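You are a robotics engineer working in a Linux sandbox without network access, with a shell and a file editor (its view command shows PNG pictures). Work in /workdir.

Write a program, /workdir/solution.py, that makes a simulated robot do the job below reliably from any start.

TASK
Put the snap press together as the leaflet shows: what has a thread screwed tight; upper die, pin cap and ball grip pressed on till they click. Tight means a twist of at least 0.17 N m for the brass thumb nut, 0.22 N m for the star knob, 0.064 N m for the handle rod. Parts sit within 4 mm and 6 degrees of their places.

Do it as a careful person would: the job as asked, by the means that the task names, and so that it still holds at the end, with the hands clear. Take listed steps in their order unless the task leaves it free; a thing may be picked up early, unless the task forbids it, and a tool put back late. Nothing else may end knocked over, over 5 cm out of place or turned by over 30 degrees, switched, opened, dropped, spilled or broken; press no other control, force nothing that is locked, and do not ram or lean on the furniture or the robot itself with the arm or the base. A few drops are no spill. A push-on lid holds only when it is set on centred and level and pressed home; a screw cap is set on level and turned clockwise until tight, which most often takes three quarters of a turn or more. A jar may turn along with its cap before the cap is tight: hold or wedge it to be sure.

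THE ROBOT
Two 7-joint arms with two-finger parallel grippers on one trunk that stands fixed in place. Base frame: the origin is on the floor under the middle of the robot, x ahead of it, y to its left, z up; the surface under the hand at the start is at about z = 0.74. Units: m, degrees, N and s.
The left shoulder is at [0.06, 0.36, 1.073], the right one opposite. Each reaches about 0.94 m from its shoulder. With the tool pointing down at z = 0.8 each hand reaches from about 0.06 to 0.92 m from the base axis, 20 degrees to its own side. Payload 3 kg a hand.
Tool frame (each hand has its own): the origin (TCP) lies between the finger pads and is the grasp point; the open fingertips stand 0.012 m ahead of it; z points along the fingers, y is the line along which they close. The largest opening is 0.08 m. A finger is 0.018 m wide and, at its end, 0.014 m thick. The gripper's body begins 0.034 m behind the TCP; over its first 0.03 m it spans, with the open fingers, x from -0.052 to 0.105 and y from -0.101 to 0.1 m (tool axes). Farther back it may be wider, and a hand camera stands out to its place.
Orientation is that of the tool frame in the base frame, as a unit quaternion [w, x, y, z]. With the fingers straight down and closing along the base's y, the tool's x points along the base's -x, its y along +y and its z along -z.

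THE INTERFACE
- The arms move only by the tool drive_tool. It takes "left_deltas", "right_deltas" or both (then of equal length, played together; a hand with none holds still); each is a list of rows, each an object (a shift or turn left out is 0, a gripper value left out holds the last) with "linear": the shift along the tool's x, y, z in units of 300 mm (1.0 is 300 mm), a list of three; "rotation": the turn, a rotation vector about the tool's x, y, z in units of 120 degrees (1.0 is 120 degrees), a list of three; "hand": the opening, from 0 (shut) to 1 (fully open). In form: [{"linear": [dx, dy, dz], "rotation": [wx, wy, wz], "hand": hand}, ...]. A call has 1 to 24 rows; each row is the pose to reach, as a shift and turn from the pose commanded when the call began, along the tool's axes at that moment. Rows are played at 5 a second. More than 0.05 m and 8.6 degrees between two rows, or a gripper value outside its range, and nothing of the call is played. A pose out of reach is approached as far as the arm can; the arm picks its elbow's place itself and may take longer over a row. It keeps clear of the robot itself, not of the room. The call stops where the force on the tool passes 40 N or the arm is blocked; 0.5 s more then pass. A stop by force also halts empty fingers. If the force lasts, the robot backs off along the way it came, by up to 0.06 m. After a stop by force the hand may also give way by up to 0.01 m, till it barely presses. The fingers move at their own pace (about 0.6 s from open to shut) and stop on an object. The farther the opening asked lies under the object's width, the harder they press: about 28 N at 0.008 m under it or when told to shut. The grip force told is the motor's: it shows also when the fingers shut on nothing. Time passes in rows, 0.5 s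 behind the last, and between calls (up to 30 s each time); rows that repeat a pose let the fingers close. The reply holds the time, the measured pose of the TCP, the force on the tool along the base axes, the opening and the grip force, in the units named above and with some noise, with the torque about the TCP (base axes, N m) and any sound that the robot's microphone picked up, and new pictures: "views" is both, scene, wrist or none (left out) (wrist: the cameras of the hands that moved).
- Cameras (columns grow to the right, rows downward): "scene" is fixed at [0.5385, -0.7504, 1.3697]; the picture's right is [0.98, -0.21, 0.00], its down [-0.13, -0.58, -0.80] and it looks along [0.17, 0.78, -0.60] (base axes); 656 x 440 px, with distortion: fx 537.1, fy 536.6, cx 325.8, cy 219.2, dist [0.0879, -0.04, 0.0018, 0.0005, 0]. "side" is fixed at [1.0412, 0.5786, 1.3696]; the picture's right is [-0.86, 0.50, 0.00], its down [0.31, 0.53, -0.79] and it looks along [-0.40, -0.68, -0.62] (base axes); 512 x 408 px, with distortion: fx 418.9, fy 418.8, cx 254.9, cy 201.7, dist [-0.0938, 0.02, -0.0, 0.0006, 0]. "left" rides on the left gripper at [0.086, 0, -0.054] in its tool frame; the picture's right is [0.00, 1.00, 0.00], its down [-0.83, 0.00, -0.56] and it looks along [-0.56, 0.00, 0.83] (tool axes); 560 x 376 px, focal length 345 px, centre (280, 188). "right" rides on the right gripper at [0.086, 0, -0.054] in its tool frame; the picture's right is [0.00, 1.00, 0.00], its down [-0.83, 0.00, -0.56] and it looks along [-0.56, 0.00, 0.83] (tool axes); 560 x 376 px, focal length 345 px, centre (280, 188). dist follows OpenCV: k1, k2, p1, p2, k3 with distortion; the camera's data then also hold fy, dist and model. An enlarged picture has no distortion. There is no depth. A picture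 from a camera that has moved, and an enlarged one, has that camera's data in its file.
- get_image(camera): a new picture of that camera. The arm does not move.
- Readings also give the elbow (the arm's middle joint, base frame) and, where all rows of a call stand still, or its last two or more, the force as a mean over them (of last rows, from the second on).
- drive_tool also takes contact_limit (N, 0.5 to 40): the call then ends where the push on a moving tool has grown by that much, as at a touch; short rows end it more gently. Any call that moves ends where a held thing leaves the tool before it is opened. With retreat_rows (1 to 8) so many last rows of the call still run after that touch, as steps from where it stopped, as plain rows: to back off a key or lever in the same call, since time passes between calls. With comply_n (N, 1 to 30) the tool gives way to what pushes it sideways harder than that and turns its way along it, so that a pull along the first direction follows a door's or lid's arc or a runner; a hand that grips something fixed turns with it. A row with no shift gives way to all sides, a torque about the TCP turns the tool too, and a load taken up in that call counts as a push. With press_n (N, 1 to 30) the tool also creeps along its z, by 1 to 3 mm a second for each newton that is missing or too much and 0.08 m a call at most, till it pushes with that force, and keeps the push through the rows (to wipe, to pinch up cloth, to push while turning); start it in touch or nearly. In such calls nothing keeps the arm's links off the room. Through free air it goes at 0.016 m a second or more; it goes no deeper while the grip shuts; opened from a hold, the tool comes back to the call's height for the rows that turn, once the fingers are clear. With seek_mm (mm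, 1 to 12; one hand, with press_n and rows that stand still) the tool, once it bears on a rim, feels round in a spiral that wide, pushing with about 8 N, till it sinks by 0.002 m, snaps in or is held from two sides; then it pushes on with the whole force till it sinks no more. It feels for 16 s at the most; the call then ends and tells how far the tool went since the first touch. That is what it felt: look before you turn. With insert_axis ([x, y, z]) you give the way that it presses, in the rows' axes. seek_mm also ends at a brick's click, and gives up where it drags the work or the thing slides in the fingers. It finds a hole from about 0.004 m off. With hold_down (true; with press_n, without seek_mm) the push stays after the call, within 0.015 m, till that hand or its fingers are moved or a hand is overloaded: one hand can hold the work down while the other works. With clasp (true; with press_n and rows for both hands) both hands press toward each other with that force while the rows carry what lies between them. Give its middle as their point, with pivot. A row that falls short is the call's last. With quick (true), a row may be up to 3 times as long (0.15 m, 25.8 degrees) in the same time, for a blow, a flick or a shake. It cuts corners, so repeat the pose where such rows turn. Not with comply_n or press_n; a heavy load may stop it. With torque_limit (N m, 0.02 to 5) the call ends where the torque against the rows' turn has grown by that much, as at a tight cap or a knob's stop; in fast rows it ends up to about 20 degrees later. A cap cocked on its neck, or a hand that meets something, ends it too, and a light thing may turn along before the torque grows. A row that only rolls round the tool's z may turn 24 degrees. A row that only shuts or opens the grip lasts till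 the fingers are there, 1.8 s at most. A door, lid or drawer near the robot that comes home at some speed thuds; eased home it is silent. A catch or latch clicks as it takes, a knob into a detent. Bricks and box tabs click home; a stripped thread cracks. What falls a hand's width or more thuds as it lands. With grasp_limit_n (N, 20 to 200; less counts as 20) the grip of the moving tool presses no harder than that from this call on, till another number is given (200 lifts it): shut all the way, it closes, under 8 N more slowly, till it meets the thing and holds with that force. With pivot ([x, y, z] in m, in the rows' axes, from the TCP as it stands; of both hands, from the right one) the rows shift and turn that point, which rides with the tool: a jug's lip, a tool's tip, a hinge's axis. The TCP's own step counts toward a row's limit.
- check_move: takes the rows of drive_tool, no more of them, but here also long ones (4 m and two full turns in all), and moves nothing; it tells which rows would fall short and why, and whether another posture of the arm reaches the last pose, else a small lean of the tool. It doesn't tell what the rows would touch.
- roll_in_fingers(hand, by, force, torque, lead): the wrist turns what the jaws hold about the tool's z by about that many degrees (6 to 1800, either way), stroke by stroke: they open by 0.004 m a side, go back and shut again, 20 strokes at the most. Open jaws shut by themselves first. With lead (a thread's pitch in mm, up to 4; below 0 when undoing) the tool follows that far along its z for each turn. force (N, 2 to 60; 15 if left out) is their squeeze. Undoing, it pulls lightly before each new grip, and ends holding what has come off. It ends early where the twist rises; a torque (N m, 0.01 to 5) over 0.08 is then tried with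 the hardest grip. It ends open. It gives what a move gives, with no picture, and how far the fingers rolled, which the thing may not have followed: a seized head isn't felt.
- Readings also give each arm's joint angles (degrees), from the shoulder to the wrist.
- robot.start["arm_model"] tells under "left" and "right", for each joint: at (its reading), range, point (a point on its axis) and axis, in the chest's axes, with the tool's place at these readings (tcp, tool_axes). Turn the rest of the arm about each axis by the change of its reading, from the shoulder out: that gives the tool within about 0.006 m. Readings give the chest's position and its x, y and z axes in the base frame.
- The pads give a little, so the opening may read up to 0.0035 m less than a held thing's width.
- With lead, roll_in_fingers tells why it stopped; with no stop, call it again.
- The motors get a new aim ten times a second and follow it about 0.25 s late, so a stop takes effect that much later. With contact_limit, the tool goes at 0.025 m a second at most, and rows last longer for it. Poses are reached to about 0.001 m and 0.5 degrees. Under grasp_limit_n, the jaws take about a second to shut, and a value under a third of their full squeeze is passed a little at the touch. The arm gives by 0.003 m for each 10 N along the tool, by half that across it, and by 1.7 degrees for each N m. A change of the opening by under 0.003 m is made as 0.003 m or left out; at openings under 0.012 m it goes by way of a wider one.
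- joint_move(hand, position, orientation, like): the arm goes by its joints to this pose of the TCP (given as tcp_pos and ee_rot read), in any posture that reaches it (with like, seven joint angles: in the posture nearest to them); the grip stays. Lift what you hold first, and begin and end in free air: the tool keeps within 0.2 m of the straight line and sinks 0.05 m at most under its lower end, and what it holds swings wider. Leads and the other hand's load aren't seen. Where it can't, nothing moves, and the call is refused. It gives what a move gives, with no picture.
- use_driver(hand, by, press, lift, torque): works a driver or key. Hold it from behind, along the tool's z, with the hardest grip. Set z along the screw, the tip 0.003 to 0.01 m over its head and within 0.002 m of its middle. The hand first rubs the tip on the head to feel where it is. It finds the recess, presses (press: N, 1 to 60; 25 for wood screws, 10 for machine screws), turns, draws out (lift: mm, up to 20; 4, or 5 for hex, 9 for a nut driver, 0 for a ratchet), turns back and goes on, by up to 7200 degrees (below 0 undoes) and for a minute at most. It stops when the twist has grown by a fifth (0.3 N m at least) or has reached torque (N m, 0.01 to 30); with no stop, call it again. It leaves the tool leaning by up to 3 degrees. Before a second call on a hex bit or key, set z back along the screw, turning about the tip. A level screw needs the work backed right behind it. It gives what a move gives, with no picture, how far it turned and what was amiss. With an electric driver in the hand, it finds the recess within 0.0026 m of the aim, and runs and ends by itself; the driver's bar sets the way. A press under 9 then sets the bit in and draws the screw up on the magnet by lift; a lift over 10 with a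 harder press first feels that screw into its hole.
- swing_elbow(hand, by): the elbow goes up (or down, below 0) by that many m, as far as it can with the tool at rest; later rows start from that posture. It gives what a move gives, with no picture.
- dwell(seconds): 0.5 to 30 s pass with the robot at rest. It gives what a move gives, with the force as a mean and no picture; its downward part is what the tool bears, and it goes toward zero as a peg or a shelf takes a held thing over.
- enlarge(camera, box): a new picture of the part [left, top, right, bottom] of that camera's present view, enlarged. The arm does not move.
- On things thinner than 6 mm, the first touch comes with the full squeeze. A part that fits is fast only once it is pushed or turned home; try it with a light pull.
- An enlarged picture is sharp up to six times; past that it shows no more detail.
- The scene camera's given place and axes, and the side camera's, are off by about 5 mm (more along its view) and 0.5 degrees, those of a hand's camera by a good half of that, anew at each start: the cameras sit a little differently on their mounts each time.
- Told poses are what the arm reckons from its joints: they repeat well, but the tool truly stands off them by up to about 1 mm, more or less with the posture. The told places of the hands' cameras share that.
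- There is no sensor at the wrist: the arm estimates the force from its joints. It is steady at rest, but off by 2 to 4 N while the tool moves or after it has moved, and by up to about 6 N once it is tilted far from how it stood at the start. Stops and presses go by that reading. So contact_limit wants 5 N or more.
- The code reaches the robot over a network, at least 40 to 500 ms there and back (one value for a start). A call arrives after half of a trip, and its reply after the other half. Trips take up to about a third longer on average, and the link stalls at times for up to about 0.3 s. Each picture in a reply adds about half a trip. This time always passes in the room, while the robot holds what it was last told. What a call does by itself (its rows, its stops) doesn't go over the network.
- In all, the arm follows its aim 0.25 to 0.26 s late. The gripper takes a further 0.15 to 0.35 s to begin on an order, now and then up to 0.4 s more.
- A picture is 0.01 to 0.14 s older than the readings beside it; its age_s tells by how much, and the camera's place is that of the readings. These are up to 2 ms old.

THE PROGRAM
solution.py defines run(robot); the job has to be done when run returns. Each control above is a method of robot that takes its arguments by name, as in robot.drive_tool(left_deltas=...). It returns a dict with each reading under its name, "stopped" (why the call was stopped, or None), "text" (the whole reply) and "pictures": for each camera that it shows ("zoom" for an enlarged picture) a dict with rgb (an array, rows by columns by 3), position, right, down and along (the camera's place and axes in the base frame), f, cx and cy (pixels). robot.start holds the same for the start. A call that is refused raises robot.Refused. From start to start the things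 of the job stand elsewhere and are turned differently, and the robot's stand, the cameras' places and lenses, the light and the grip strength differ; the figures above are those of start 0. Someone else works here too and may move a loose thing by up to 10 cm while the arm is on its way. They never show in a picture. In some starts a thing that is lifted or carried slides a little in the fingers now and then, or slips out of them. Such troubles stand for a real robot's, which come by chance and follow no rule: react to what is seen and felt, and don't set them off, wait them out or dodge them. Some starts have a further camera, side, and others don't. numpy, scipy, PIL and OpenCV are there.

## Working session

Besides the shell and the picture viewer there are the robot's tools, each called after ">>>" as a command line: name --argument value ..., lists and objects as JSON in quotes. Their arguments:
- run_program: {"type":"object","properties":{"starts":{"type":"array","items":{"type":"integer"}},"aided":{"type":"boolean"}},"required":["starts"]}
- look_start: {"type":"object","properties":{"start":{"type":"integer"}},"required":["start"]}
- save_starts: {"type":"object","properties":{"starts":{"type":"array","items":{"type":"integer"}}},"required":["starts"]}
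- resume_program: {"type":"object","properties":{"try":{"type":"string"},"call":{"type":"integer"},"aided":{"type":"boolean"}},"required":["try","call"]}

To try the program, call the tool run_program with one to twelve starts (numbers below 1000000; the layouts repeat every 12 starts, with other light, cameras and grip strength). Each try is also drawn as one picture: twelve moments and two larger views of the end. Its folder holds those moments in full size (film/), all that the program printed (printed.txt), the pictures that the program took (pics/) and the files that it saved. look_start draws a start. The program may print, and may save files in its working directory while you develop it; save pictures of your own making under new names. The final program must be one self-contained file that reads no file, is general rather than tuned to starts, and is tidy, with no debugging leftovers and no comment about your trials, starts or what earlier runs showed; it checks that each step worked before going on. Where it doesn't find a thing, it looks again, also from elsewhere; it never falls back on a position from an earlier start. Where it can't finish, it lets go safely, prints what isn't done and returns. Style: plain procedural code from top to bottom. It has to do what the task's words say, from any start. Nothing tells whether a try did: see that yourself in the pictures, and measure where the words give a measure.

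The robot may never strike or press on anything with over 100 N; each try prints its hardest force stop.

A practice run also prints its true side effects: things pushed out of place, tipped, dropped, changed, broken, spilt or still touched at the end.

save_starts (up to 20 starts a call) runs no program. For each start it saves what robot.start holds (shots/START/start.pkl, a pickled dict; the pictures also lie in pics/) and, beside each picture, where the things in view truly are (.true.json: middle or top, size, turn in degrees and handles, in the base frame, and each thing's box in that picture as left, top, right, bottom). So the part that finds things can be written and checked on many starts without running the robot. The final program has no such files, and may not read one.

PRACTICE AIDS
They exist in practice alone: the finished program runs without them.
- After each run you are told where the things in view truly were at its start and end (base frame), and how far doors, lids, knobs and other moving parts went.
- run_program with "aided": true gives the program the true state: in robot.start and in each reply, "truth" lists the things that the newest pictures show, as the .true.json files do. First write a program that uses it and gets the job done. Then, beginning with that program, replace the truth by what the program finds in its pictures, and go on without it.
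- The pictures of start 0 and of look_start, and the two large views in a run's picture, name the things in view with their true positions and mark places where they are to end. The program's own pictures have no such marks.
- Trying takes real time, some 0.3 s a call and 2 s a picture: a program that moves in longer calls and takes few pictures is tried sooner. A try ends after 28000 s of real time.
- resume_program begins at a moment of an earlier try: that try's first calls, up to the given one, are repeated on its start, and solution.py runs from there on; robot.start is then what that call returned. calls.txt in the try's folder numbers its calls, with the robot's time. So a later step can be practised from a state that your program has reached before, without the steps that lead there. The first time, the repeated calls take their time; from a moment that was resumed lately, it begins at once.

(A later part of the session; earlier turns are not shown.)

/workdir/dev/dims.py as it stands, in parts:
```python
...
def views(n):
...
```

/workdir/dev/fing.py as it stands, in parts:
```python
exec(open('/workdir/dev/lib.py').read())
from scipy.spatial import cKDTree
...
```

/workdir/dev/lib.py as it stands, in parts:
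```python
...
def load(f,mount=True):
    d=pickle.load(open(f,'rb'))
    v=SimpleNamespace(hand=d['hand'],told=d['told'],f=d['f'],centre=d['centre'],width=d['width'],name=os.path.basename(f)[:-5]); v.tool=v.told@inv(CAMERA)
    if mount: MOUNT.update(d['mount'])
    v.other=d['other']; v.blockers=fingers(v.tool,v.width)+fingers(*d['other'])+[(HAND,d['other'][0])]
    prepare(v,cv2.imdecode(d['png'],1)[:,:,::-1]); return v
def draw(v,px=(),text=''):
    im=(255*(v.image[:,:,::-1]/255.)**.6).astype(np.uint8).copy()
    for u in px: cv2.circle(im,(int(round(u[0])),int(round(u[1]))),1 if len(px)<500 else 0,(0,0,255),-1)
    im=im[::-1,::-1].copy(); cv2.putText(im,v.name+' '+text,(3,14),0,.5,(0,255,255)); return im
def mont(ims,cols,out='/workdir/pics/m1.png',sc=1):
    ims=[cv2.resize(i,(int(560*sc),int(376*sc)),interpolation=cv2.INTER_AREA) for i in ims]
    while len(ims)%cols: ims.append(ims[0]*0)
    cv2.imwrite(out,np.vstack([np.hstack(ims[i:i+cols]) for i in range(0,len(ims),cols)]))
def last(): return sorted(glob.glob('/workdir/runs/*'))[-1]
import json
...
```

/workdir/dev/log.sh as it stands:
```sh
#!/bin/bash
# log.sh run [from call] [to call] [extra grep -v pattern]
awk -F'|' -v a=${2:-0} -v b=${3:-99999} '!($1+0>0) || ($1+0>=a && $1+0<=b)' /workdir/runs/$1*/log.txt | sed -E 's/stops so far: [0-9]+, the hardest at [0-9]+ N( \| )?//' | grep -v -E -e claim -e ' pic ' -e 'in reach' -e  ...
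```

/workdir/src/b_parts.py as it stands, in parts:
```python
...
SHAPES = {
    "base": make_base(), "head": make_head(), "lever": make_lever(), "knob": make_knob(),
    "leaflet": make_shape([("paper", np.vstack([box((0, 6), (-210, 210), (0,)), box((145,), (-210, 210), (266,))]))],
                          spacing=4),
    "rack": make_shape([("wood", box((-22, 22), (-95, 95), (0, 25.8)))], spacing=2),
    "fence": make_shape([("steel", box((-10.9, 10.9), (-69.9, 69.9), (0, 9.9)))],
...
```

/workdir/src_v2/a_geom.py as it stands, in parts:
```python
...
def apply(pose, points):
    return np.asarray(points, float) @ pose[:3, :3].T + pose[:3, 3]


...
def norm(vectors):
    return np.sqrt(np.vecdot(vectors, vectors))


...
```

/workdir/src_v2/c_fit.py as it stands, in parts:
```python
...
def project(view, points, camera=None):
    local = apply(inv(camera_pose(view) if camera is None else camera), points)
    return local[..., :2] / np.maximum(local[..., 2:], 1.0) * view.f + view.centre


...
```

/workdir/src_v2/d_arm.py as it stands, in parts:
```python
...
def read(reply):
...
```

```bash
cd /workdir; cat > dev/crop.py <<'E'
# crop.py run part pics... : crops round the part's final pose
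exec(open('/workdir/dev/lib.py').read())
d=glob.glob('/workdir/runs/'+sys.argv[1]+'*')[0]; st=pickle.load(open(d+'/state_end.pkl','rb')); P=st['POSES'][sys.argv[2]]; c=apply(P,SHAPES[sys.argv[2]].middle)
ims=[]
for n in sys.argv[3:]:
    v=load('%s/p%03d.view'%(d,int(n))); u=project(v,c); r=max(30,int(70*v.f/norm(c-v.told[:3,3])))
    im=(255*(v.image[:,:,::-1]/255.)**.6).astype(np.uint8); im=cv2.resize(cv2.getRectSubPix(im,(2*r,2*r),tuple(map(float,u))),(260,260),interpolation=cv2.INTER_CUBIC)[::-1,::-1].copy()
    cv2.putText(im,v.name,(3,14),0,.5,(0,255,255)); ims.append(im)
while len(ims)%5: ims.append(ims[0]*0)
cv2.imwrite('/workdir/pics/m1.png',np.vstack([np.hstack(ims[i:i+5]) for i in range(0,len(ims),5)]))
E
python3 dev/crop.py 036_start134 "lower die" 15 20 25 30 38 45 70 77 81 83
```

```text
(no output)
```

View /workdir/pics/m1.png

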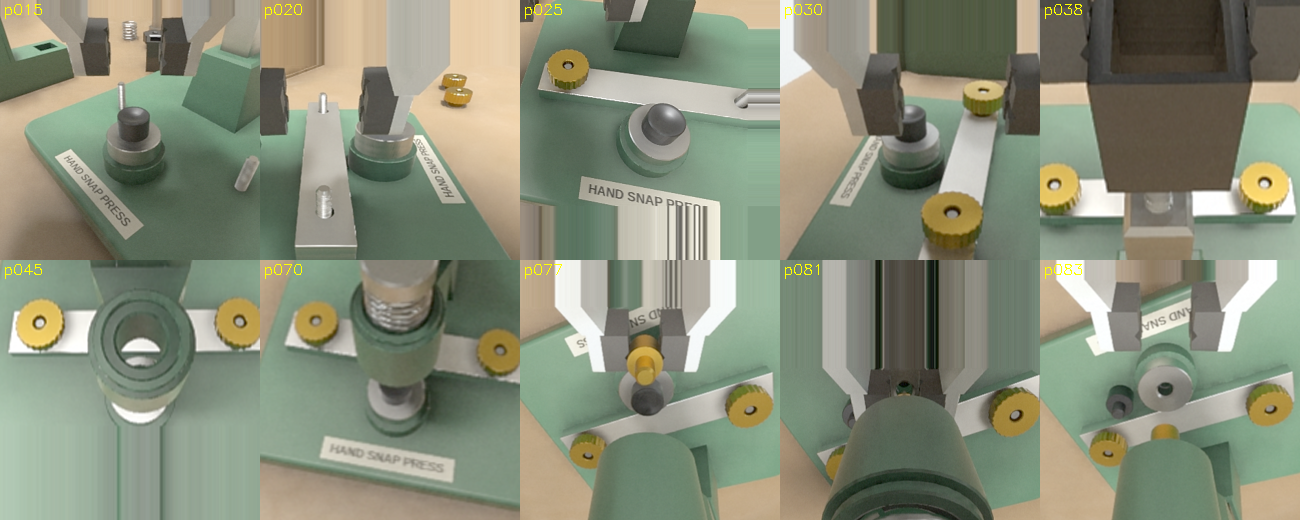

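```bash
cd /workdir; awk -F'|' '$1+0>=540 && $1+0<=594' runs/036_start134/log.txt | grep -v -e 'in reach' -e PRINT -e 'joint_move' | sed -E 's/stops so far: [0-9]+, the hardest at [0-9]+ N( \| )?//' | cut -c1-260; sed -n 553,560p runs/036_start134/calls.txt | cut -c1-900;  python3 dev/crop.py 036_start134 "lower die" 77 78 79 81 82
```

```text
541|1024 elbow right [ 37.  37. -15. 122. -30.   4.   9.] [ 24.  36.   0. 122. -72.  11.  46.] [ 37.  37. -15. 122. -30.   4.   9.]
548|1033 elbow right [ 64.  48. -43. 121. -45.  -9.   6.] [  24.   37.    0.  119. -111.   17.   52.] [ 26.  37.  -3. 114. -96.  14.  37.]
552|1041 elbow right [  51.   48.  -13.  104. -120.   51.  -20.] [  40.   47.    0.  105. -125.   57.  -24.] [  40.   46.   -0.  105. -124.   57.  -24.]
553|1041 pic p077 right
554|1041 pic p078 right
554|1041 press base 0.63 [0.03 0.46 0.12] [0.14 0.17 0.3 ]
554|1041 press head 0.71 [-0.01 -0.02  0.16] [ 0.    0.   -0.35]
554|1041 press ram 0.00 [0. 0. 0.] [0. 0. 0.]
554|1041 grip 0.72 [-0.11  0.01 -0.18  0.01  0.31  0.04]
554|1041 grip slid 0.73 [ 0.31  0.01 -0.45  0.01  0.49  0.07]
554|1041 grip slid 0.73 [ 0.18  0.01 -0.37  0.01  0.44  0.06]
554|1041 ~~route 136 503 ((0 0 0 14) (0 0 1 25) (1 0 1 13) (1 0 0 2))
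556|1046 elbow right [  39.   49.   -1.  100. -125.   54.  -25.] [  37.   49.    0.   99. -126.   54.  -26.] 
556|1046 hold ram 0 [-0. -0. -1.] [ 0.91  0.41 -0.  ]
556|1046 ~~route 104 299 ((0 0 0 35) (1 -1 0 35) (2 -2 0 35) (3 -2 0 35) (4 -2 0 35) (5 -2 0 35) (6 -2 0 35) (7 -2 0 35) (8 -2 0 35) (9 -2 0 35) (10 -2 0 35) (11 -2 0 35) (12 1 0 35) (13 1 0 35) (14 1 0 35) (14 0 0 24) (14 -1 0 13) (14 -2 0 11))
561|1056 elbow left [  11.   43.   25.   78.  -19.   64. -117.] [  29.   40.    0.   78.   -0.   62. -126.] [  28.   40.    1.   78.   -1.   62. -126.]
562|1056 pic p079 left
563|1056 pic p080 left
563|1056 press base 0.60 [ 1.17 -2.42  0.15] [-0.04 -0.18  0.15]
563|1056 press head 0.60 [ 0.05 -0.02  0.1 ] [-0.   -0.    0.11]
564|1058 close_in 30 [-0.49 -0.47 -0.08] [ 0.18  0.27 -0.11] [0.1 0.  1.6]
565|1060 close_in 0 [ 0.21 -0.17  0.52] [ 0.18  0.27 -0.11] [0.6 0.5 1. ]
566|1062 gripped 24.10 25 [0.6 1.  3.5]
567|1062 pic p081 right
568|1062 pic p082 right
568|1062 press base 0.54 [-1.24  2.3  -0.34] [ 0.12  0.04 -0.17]
568|1062 press head 0.64 [ 0.08 -0.07 -0.19] [ 0.   -0.   -0.28]
568|1062 press ram 0.00 [0. 0. 0.] [0. 0. 0.]
569|1064 close_in 12.50 [0.02 0.18 0.17] [ 0.04 -0.16  0.  ] [-1.2 -0.9 -0.6]
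570|1064 close_in 12 [ 0.02  0.18 -0.33] [ 0.04 -0.16  0.  ] [-1.3 -0.9 -0.5]
571|1066 slide [-0.38  0.28 -7.13] [-1.1 -0.3  0.2]
572|1067 slide [-0.48 -0.02 -3.03] [-0.9 -0.5  0.4]
573|1068 slide [ 0.22  0.58 -1.03] [-1.6  0.   0.1]
574|1069 PRESS 1.50 [ 0.12  0.48 -0.73] [-1.5 -0.3 -2.4] [0.  0.7 4. ] ()
575|1070 PRESS 3.00 [ 0.12  0.38 -0.63] [-1.3 -0.2 -4. ] [-0.7  1.2  5.8] ()
576|1071 PRESS 4.50 [ 0.02  0.28 -0.53] [-1.3  0.  -7.8] [-1.3  1.4  7.8] ()
577|1072 PRESS 6.00 [0.12 0.18 0.17] [ -1.8  -0.3 -10.4] [-1.6  0.1  8.5] ()
578|1073 PRESS 7.50 [0.12 0.08 0.57] [ -2.1  -0.1 -11.4] [-2.2  1.3  9.3] ()
579|1074 PRESS 9.00 [ 0.22 -0.02  0.67] [ -2.   -0.5 -12.3] [-1.2  2.3 10.8] ()
580|1074 PRESS 10.50 [ 0.12 -0.22  0.77] [ -2.2  -0.5 -14.4] [-2.6  1.5 12.4] ()
581|1075   > drive_tool {} heard: snap
581|1075 PRESS 12.00 [ 0.32 -0.02  2.27] [ -2.2  -2.  -14.9] [-1.4  2.7 13.4] ()
582|1077 eased [0.52 0.18 0.57] [-1.3 -1.5  6.8]
586|1085 ~~route 15 24 ((0 0 0 11) (1 3 0 35) (2 3 0 35) (3 2 0 35) (4 2 0 35) (5 2 0 35) (6 2 0 35) (7 2 0 35) (8 2 0 35) (9 2 0 35) (10 2 0 35) (11 2 0 35) (12 2 0 35) (13 2 0 35) (14 2 0 35))
591|1094 elbow left [ 15.  14. -32. 118.  10.  50. -23.] [-16.  12.   0. 117.  -0.  50. -16.] [-15.  12.  -1. 118.   0.  49. -16.]
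592|1094 pic p083 right
593|1094 pic p084 right
593|1094 press base 0.56 [-0.08  0.16  0.29] [0.14 0.15 0.18]
593|1094 press head 0.73 [ 0.07 -0.08  0.05] [0.   0.   0.15]
593|1094 press ram 0.00 [0. 0. 0.] [0. 0. 0.]
593|1094 SEATED upper die (0.88 0.84 0.22 0.24) [ 0.33 -0.03 -0.52 -0.01  0.05  0.  ]
593|1094 STATE upper die
593|1094 PLAN lever 5.63 ([600.22 264.79] (left 0 16 True))
593|1094 ~~route 20 55 ((0 0 0 23) (1 3 1 31) (2 6 1 35) (3 9 0 35) (4 12 0 35) (5 13 0 35) (6 13 0 35) (7 13 0 35) (8 13 0 35) (9 13 0 35) (10 13 0 35) (11 13 0 35) (12 13 0 35) (13 13 0 35) (14 13 0 35) (15 13 0 35) (16 13 0 35) (17 13 0 35) (18 13 0 35))
553 1041.5 s get_image
554 1042.0 s enlarge
555 1043.8 s check_move
556 1046.3 s drive_tool
557 1047.2 s check_move
558 1052.7 s drive_tool
559 1053.9 s drive_tool
560 1055.1 s joint_move
```

View /workdir/pics/m1.png

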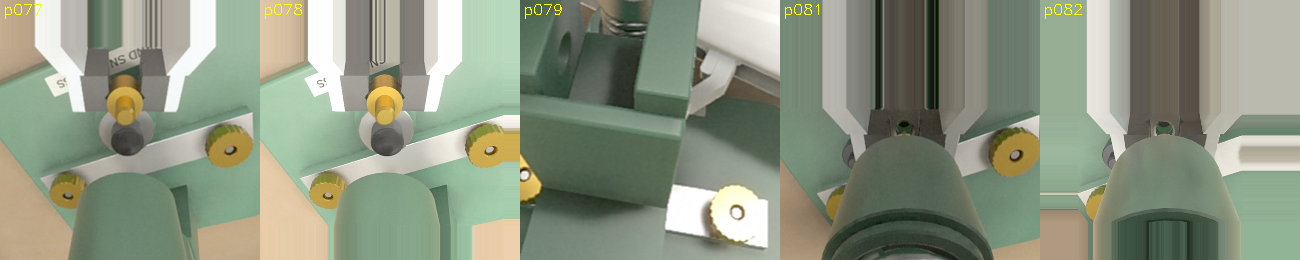

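```bash
cd /workdir; dev/log.sh 036_start140 800 965 'close_in|press (head|base)|touch' | cut -c1-200
```

```text
808|1482 take rod 0.72 [ 803.41 -315.38  743.75   -0.     -0.    -21.6 ] [ 0.47  1.16 -0.25 -0.   -0.    0.  ]
811|1487 gripped 13.40 14 [0.7 1.1 1.5]
812|1489 seating rod [ 0.  0. -1.] [0.99 0.12 0.  ]
820|1508 press lever 0.49 [-0.36 -0.09  0.25] [ 0.   -0.   -0.47]
820|1508 grip 0.42 [ 1.41  0.01  1.64 -0.09  4.93  0.  ]
823|1514   > drive_tool {'contact_limit': 7} stopped in row 5 (right hand): touch
823|1514 slide [0.7  0.02 9.88] [0.9 1.8 1.3]
825|1516 slide [-1.   -0.18  9.58] [ 1.2  1.9 11.1]
826|1518   > drive_tool {'contact_limit': 7} stopped in row 2 (right hand): touch
826|1518 slide [-0.4   0.72  9.58] [0.3 2.2 1.2]
828|1521   > drive_tool {'contact_limit': 7} stopped in row 5 (right hand): touch
828|1521 slide [1.9  0.52 9.68] [0.2 3.  0.6]
830|1524   > drive_tool {'contact_limit': 7} stopped in row 5 (right hand): touch
830|1524 slide [ 0.1  -0.58  9.78] [0.6 3.3 0.5]
832|1528   > drive_tool {'contact_limit': 7} stopped in row 5 (right hand): touch
832|1528 slide [-0.    0.82  9.48] [0.  3.2 1.2]
832|1528 TROUBLE the rod does not go in
835|1531 PLAN rod 18.49 ((right None 8.10 True))
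835|1531 seating rod [-0.08  0.04 -1.  ] [ 0.91 -0.4  -0.09]
839|1534 press lever 0.50 [ 0.21 -0.21  0.  ] [ 0.  -0.   0.1]
839|1534 grip 0.60 [ 2.05 -0.33 -0.19  0.08  8.84 -0.05]
842|1539   > drive_tool {'contact_limit': 7} stopped in row 5 (right hand): touch
842|1539 slide [-0.07  0.58 10.44] [-0.4 -0.4  0.6]
844|1543   > drive_tool {'contact_limit': 7} stopped in row 5 (right hand): touch
844|1543 slide [-1.37  0.98 10.64] [0.3 0.5 1.2]
846|1546   > drive_tool {'contact_limit': 7} stopped in row 5 (right hand): touch
846|1546 slide [ 0.43  0.48 10.54] [-0.6  0.2  0.7]
848|1549   > drive_tool {'contact_limit': 7} stopped in row 5 (right hand): touch
848|1549 slide [-1.27 -0.22 10.34] [-0.2 -0.5  0.9]
850|1552   > drive_tool {'contact_limit': 7} stopped in row 5 (right hand): touch
850|1552 slide [-0.87  1.48 10.44] [ 0.8 -0.6  1.7]
850|1552 TROUBLE the rod does not go in
853|1556 PLAN rod 306.81 ((right None 8.10 False) (left 0 14 False) (right 0 14 True))
853|1556 meet at [640. 200. 820.] [-0.    0.71 -0.71] [-0.   -0.71 -0.71]
857|1567 travel again [-1.45 -0.19 -0.47]
866|1578 grip 0.11 [ 0.6   0.19  0.95 -0.07  3.44  0.04]
866|1578 TROUBLE the rod does not show in the hand
869|1582 PLAN rod 21.53 ((right None 7.80 True))
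869|1582 seating rod [-0.14  0.19 -0.97] [ 0.58 -0.78 -0.24]
879|1598   > drive_tool {} heard: thud | stopped in row 6 (right hand): the held thing left the tool
879|1598 TROUBLE the rod slipped out of the fingers
898|1622 examine rod ((0.63 226 [-0.82 -0.58  0.  ]) (0.63 226 [-0.82 -0.58  0.  ]) (0.63 225 [-0.82 -0.58  0.  ]) (0.61 214 [-0.82 -0.58 -0.  ]) (0.62 217 [-0.82 -0.58 -0.  ])) [661.35 -40.77 746.19]
898|1622 PLAN rod 189.10 ([661.35 -40.77] (right 0 14 False) (left -14 14 True))
903|1631 take rod 0.57 [ 661.43  -40.48  746.55  107.23   33.89 -107.23] [ 0.08  0.29 -0.41  0.1  -0.14 -0.1 ]
906|1636 gripped 12.90 14 [ 0.8 -0.2  0.3]
907|1638   > drive_tool {} stopped in row 4 (right hand): the held thing left the tool
907|1638 TROUBLE the rod slipped out of the fingers
914|1648 travel again [-0.74 -1.55  0.26]
926|1662 examine rod ((0.69 255 [-0.82 -0.58  0.  ]) (0.69 255 [-0.82 -0.58  0.  ]) (0.69 251 [-0.82 -0.58  0.  ]) (0.68 246 [-0.82 -0.57  0.  ]) (0.64 221 [-0.81 -0.58  0.03])) [661.89 -37.13 744.84]
926|1662 PLAN rod 189.24 ([661.89 -37.13] (right 0 14 False) (left -14 14 True))
931|1672 take rod 0.54 [ 661.82  -37.95  746.57  107.23   33.89 -107.23] [-0.07 -0.82 -0.39  0.12 -0.16 -0.12]
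934|1678 gripped 12.80 14 [0.  1.1 1.2]
935|1679 meet at [640. 200. 820.] [ 0.08  0.79 -0.61] [ 0.08 -0.79 -0.61]
950|1700 grip 0.68 [-0.14  0.05 -0.9   0.   -0.18  0.17]
951|1700 meeting 0.50 [-0.84  0.52 -2.19  0.29 -0.92 -0.35]
951|1700 both 0.66 [-0.07 -0.04  0.35  0.    0.41  0.04]
954|1706 gripped 13.10 14 [-0.4  2.9  1.2]
956|1709 seating rod [ 0.19  0.15 -0.97] [-0.78 -0.58 -0.24]
```

```bash
cd /workdir; cat > dev/views.py <<'E'
# views.py run cols scale pics...
exec(open('/workdir/dev/lib.py').read())
d=glob.glob('/workdir/runs/'+sys.argv[1]+'*')[0]
mont([draw(load('%s/p%03d.view'%(d,int(n)))) for n in sys.argv[4:]],int(sys.argv[2]),sc=float(sys.argv[3]))
E
awk -F'|' '$1+0>=800 && $1+0<=965' runs/036_start140/log.txt | grep -E ' pic |grip slid' | cut -c1-90
```

```text
808|1482 pic p110 right
819|1508 pic p111 right
820|1508 pic p112 right
820|1508 grip slid 0.39 [-4.54  0.19  5.83 -0.03  9.03 -0.03]
820|1508 grip slid 0.39 [-4.53  0.19  5.82 -0.03  9.02 -0.03]
838|1534 pic p113 right
839|1534 pic p114 right
839|1534 grip slid 0.51 [-9.18  0.38 12.87  0.02  7.59 -0.07]
839|1534 grip slid 0.50 [-8.35  0.35 12.23 -0.01  6.84 -0.06]
866|1578 pic p115 right
866|1578 grip slid 0.11 [-2.67 -0.14  7.56 -0.05  8.07  0.03]
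866|1578 grip slid 0.13 [-3.15 -0.15  7.93 -0.04  8.52  0.03]
887|1606 pic p116 right
890|1611 pic p117 right
893|1615 pic p118 right
898|1622 pic p119 right
903|1631 pic p120 right
915|1648 pic p121 right
918|1651 pic p122 right
921|1655 pic p123 right
926|1662 pic p124 right
931|1672 pic p125 right
950|1700 pic p126 right
950|1700 grip slid 0.68 [-0.1   0.04 -1.03  0.01 -0.28  0.2 ]
950|1700 grip slid 0.66 [-0.14  0.02 -0.73  0.01  0.08  0.22]
951|1700 pic p127 left
```

```bash
cd /workdir; python3 dev/views.py 036_start140 3 0.9 111 112 114; awk -F'|' '$1+0>=808 && $1+0<=822' runs/036_start140/log.txt | grep -v -e 'in reach' | cut -c1-330
```

```text
808|1482 pic p110 right
808|1482 take rod 0.72 [ 803.41 -315.38  743.75   -0.     -0.    -21.6 ] [ 0.47  1.16 -0.25 -0.   -0.    0.  ]
809|1484 close_in 30 [-0.46  0.11 -0.28] [ 0.15 -0.05  0.09] [1.2 0.8 0.3]
810|1486 close_in 0 [0.14 0.01 0.02] [ 0.21 -0.15 -0.01] [0.5 1.4 1.2]
811|1487 gripped 13.40 14 [0.7 1.1 1.5]
812|1489 seating rod [ 0.  0. -1.] [0.99 0.12 0.  ]
812|1489 ~~route 1444 2038 ((0 0 0 15) (1 -1 1 18) (2 -2 1 17) (3 -2 1 18) (4 -2 2 17) (5 -2 3 19) (6 -2 3 19) (7 -2 3 18) (8 -2 4 20) (9 -2 4 20) (10 -2 4 12) (10 1 4 15) (10 4 4 21) (10 5 4 22) (10 5 3 12) (10 6 2 20) (10 7 2 24) (10 8 2 25) (10 9 2 25) (10 10 2 25) (10 11 2 25) (10 12 2 25) (10 13 2 25) (10 14 2 25) (10 14 1 
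818|1508 elbow right [  12.   44.   26.   66.  -18.   74. -151.] [  28.   41.    0.   66.   -0.   73. -159.] [  27.   41.    1.   67.   -1.   72. -158.]
819|1508 pic p111 right
820|1508 pic p112 right
820|1508 press base 0.56 [-0.85 -0.21 -0.01] [ 0.14  0.21 -0.11]
820|1508 press head 0.53 [-0.01  0.06  0.03] [ 0.   -0.   -0.04]
820|1508 press lever 0.49 [-0.36 -0.09  0.25] [ 0.   -0.   -0.47]
820|1508 grip 0.42 [ 1.41  0.01  1.64 -0.09  4.93  0.  ]
820|1508 grip slid 0.39 [-4.54  0.19  5.83 -0.03  9.03 -0.03]
820|1508 grip slid 0.39 [-4.53  0.19  5.82 -0.03  9.02 -0.03]
821|1510 close_in 10.90 [ 0.1  -0.18  0.08] [-0.13 -0.    0.11] [ 2.5  2.3 -0.8]
822|1511 close_in 5.90 [0.2  0.32 4.08] [-0.13 -0.    0.11] [0.7 1.8 5.7]
```

View /workdir/pics/m1.png

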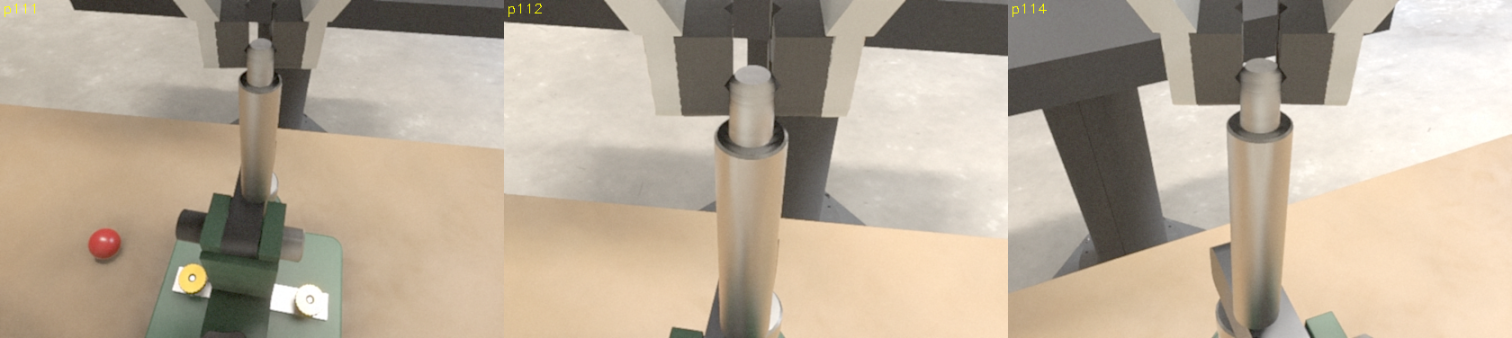

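```bash
cd /workdir; for d in runs/03[346]*; do echo -n "$(basename $d | cut -c10-): "; awk '/ PLAN /{n=$3; if(n=="lower"||n=="upper"||n=="first"||n=="second") n=substr(n,1,3)} / grip [0-9]/{gsub(/[\[\]]/," "); s=$3; d=sqrt($4*$4+$6*$6); r=$8; if (s<0.5||d>1.5||r*r>9) printf "%s(%s %.2f d%.1f r%.0f) ", n,$1,s,d,r} / grip slid/{gsub(/[\[\]]/," "); if($4>s+0.06){printf "SLID-%s(%.2f %.1f) ",n,$4,sqrt($5*$5+$7*$7); s=$4}}' $d/log.txt | sed -E 's/\|[0-9]+//g'; echo; done
```

```text
121: SLID-low(0.73 2.2) SLID-fir(0.67 1.9) SLID-spacer(0.75 1.4) head(265 0.34 d0.8 r-0) SLID-head(0.71 14.7) collar(293 0.72 d1.0 r4) SLID-collar(0.80 1.4) spring(397 0.61 d1.5 r4) SLID-upp(0.85 2.5) upp(614 0.62 d0.9 r-3) SLID-upp(0.72 2.3) 
125: SLID-low(0.71 2.4) SLID-fir(0.61 2.0) SLID-sec(0.70 1.3) SLID-spacer(0.87 1.0) SLID-knob(0.79 1.2) cap(742 0.46 d0.2 r3) SLID-cap(0.80 3.0) 
126: low(101 0.76 d1.2 r4) spring(483 0.58 d0.7 r3) upp(596 0.80 d0.8 r-4) pin(737 0.48 d1.3 r-1) pin(820 0.77 d1.9 r-1) SLID-cap(0.82 2.1) SLID-ball(0.80 1.7) 
127: SLID-low(0.78 1.5) SLID-knob(0.74 1.5) spring(688 0.46 d1.1 r-3) SLID-lever(0.93 0.1) pin(966 0.61 d1.5 r-4) SLID-pin(0.68 3.9) cap(1015 0.46 d0.3 r3) SLID-cap(0.72 2.3) SLID-ball(0.80 0.7) 
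128: SLID-holder(0.76 1.2) SLID-low(0.71 2.2) SLID-fir(0.64 1.2) SLID-sec(0.66 1.1) SLID-spacer(0.77 1.2) SLID-knob(0.78 1.2) SLID-upp(0.73 1.0) cap(937 0.44 d0.8 r3) SLID-cap(0.74 3.0) 
129: spring(635 0.57 d1.5 r6) upp(734 0.71 d1.5 r1) SLID-upp(0.78 2.3) upp(760 0.50 d1.4 r-3) SLID-upp(0.79 2.7) rod(1042 0.77 d1.8 r1) 
130: SLID-fir(0.67 1.5) SLID-spacer(0.80 1.0) collar(299 0.00 d0.3 r4) spring(456 0.59 d0.8 r3) SLID-cap(0.84 2.3) 
131: SLID-holder(0.62 1.2) SLID-low(0.76 1.9) SLID-fir(0.63 1.7) SLID-sec(0.66 1.1) SLID-upp(0.78 1.5) SLID-cap(0.71 2.4) 
132: SLID-low(0.81 1.8) SLID-sec(0.64 1.1) SLID-collar(0.78 1.4) spring(440 0.46 d0.5 r-1) SLID-spring(0.53 2.7) cap(784 0.49 d0.4 r3) SLID-cap(0.80 3.2) 
134: SLID-low(0.65 2.1) SLID-fir(0.62 1.7) SLID-sec(0.64 1.2) SLID-knob(0.74 1.0) spring(397 0.53 d0.2 r-3) SLID-cap(0.74 2.7) 
135: SLID-low(0.81 1.2) SLID-collar(0.78 1.3) SLID-upp(0.83 1.2) SLID-lever(0.88 0.1) cap(765 0.44 d0.2 r3) SLID-cap(0.69 2.8) SLID-ball(0.78 0.7) 
140: SLID-fir(0.65 1.4) SLID-cap(0.79 2.8) rod(820 0.42 d2.2 r5) rod(839 0.60 d2.1 r9) rod(866 0.11 d1.1 r3) 
```

```bash
cd /workdir; dev/log.sh 036_start132 185 232 'close_in|press (head|base)|touch' | cut -c1-200; dev/log.sh 036_start132 560 640 'close_in|press (head|base)|touch|PRESS|slide' | cut -c1-200; echo; dev/log.sh 036_start135 700 735 'close_in|press (head|base)|touch' | cut -c1-200;  dev/log.sh 036_start135 850 870 'close_in|press (head|base)|touch' | cut -c1-200
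```

```text
194|428 take spacer 0.84 [904.64 123.28 740.4   -0.    -0.   103.29] [ 0.76  0.8   0.4  -0.   -0.    0.19]
197|433 gripped 27.80 35.89 [0.8 0.1 0.8]
197|433 TROUBLE the grip on the spacer failed
218|461 examine spacer ((0.88 424 [ 0. -0.  1.]) (0.88 424 [ 0. -0.  1.]) (0.88 424 [ 0. -0.  1.]) (0.88 423 [ 0. -0.  1.]) (0.88 425 [ 0. -0.  1.])) [909.01 122.62 739.  ]
218|461 PLAN spacer 148.93 ([909.01 122.62] (left -40 28 True))
221|470 take spacer 0.84 [908.33 122.83 740.69   0.     0.    82.8 ] [-0.68  0.21  0.69  0.    0.    0.04]
224|476 gripped 27.50 28 [0.8 0.  1.9]
225|477 seating spacer [ 0.06 -0.64 -0.77] [-0.08  0.76 -0.64]
569|1103 grip 0.76 [-0.19  0.42 -0.38 -0.02 -1.    0.01]
570|1103 meeting 0.55 [ 1.87 -0.62 -0.25  0.56  0.33 -0.51]
570|1103 both 0.64 [ 0.17 -0.08 -0.11  0.01 -0.33 -0.02]
573|1109 gripped 11.90 13 [-2.7  0.4  3.5]
575|1112 TROUBLE the upper die cannot be put in place as it is held
578|1117 PLAN upper die 393.30 ((right None 12.90 True) (left -21 7 False) (right -7 13 True))
578|1117 meet at [640. 200. 820.] [ 0.08  0.79 -0.61] [ 0.08 -0.79 -0.61]
595|1145 grip 0.80 [ 0.12 -0.5   0.14  0.02 -0.17 -0.08]
596|1145 meeting 0.35 [-0.32  0.57 -1.58 -0.17 -0.13  0.66]
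596|1145 both 0.60 [-0.    0.06 -0.    0.   -0.03  0.02]
599|1150 gripped 5.90 7 [-0.2  1.2  2. ]
601|1154 meet at [ 640. -200.  860.] [ 0.09 -0.79 -0.61] [ 0.09  0.79 -0.61]
618|1182 grip 0.77 [-0.14 -0.   -0.21 -0.02 -0.1   0.01]
619|1182 meeting 0.62 [ 1.66 -1.88 -0.31  0.2  -0.01 -0.19]
619|1182 both 0.74 [-0.05  0.    0.04  0.01  0.04 -0.  ]
622|1187 gripped 11.90 13 [-2.9 -1.1  0.9]
624|1191 seating upper die [ 0.98 -0.16 -0.12] [ 0.12 -0.02  0.99]

708|1291 grip 0.82 [-1.15  0.04  0.54 -0.    0.52 -0.1 ]
711|1296 slide [ 0.34 43.    0.16] [1.3 1.1 1.2]
712|1299 slide [0.34 3.2  0.16] [0.1 2.9 0.3]
713|1301   > drive_tool {'contact_limit': 7} stopped in row 7 (left hand): touch
713|1301 slide [0.24 0.8  0.06] [-0.1  3.3  0.3]
717|1304 SEATED pin (0.00 0.00 0.00 0.10 0.18 0.19 0.23 0.19 0.13 0.11 0.11 0.13 0.16) [ 0.16 -0.58 22.61  0.38  0.09 -0.  ]
717|1304 TROUBLE the pin does not show in its place
727|1317 examine pin ((0.67 136 [ 0.01  1.   -0.  ]) (0.66 133 [ 0.01  1.   -0.  ]) (0.66 133 [ 0.01  1.   -0.  ]) (0.66 132 [ 0.01  1.   -0.  ]) (0.66 135 [ 0.01  1.   -0.  ])) [734.84  72.22 921.47]
727|1317 STATE pin
727|1317 PLAN cap 19.95 ([ 546.86 -114.06] (right 0 16 True))
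733|1331 take cap 0.69 [ 547.15 -115.65  740.32    0.      0.      0.  ] [ 0.29 -1.59  0.32  0.    0.    0.  ]
851|1556 press lever 0.76 [ 0.09 -0.19  0.39] [ 0.   -0.    0.04]
851|1556 SEATED rod (0.74 0.73 0.46 0.44 0.42) [ 0.46  0.32 -1.   -0.17  0.25  0.  ]
851|1556 STATE rod
851|1556 PLAN ball 14.65 ([708.87 -33.04] (left 7 32 True))
855|1567 TROUBLE the left hand has no clear way
857|1572 PLAN ball 14.83 ([708.87 -33.04] (right -7 32 True))
862|1580 take ball 0.80 [709.24 -33.91 739.97   0.     0.     0.  ] [ 0.37 -0.87 -0.03  0.    0.    0.  ]
865|1585 gripped 31.10 32 [-0.5  0.2  1.3]
866|1586 seating ball [ 0.08  0.09 -0.99] [-0.65 -0.75 -0.12]
```

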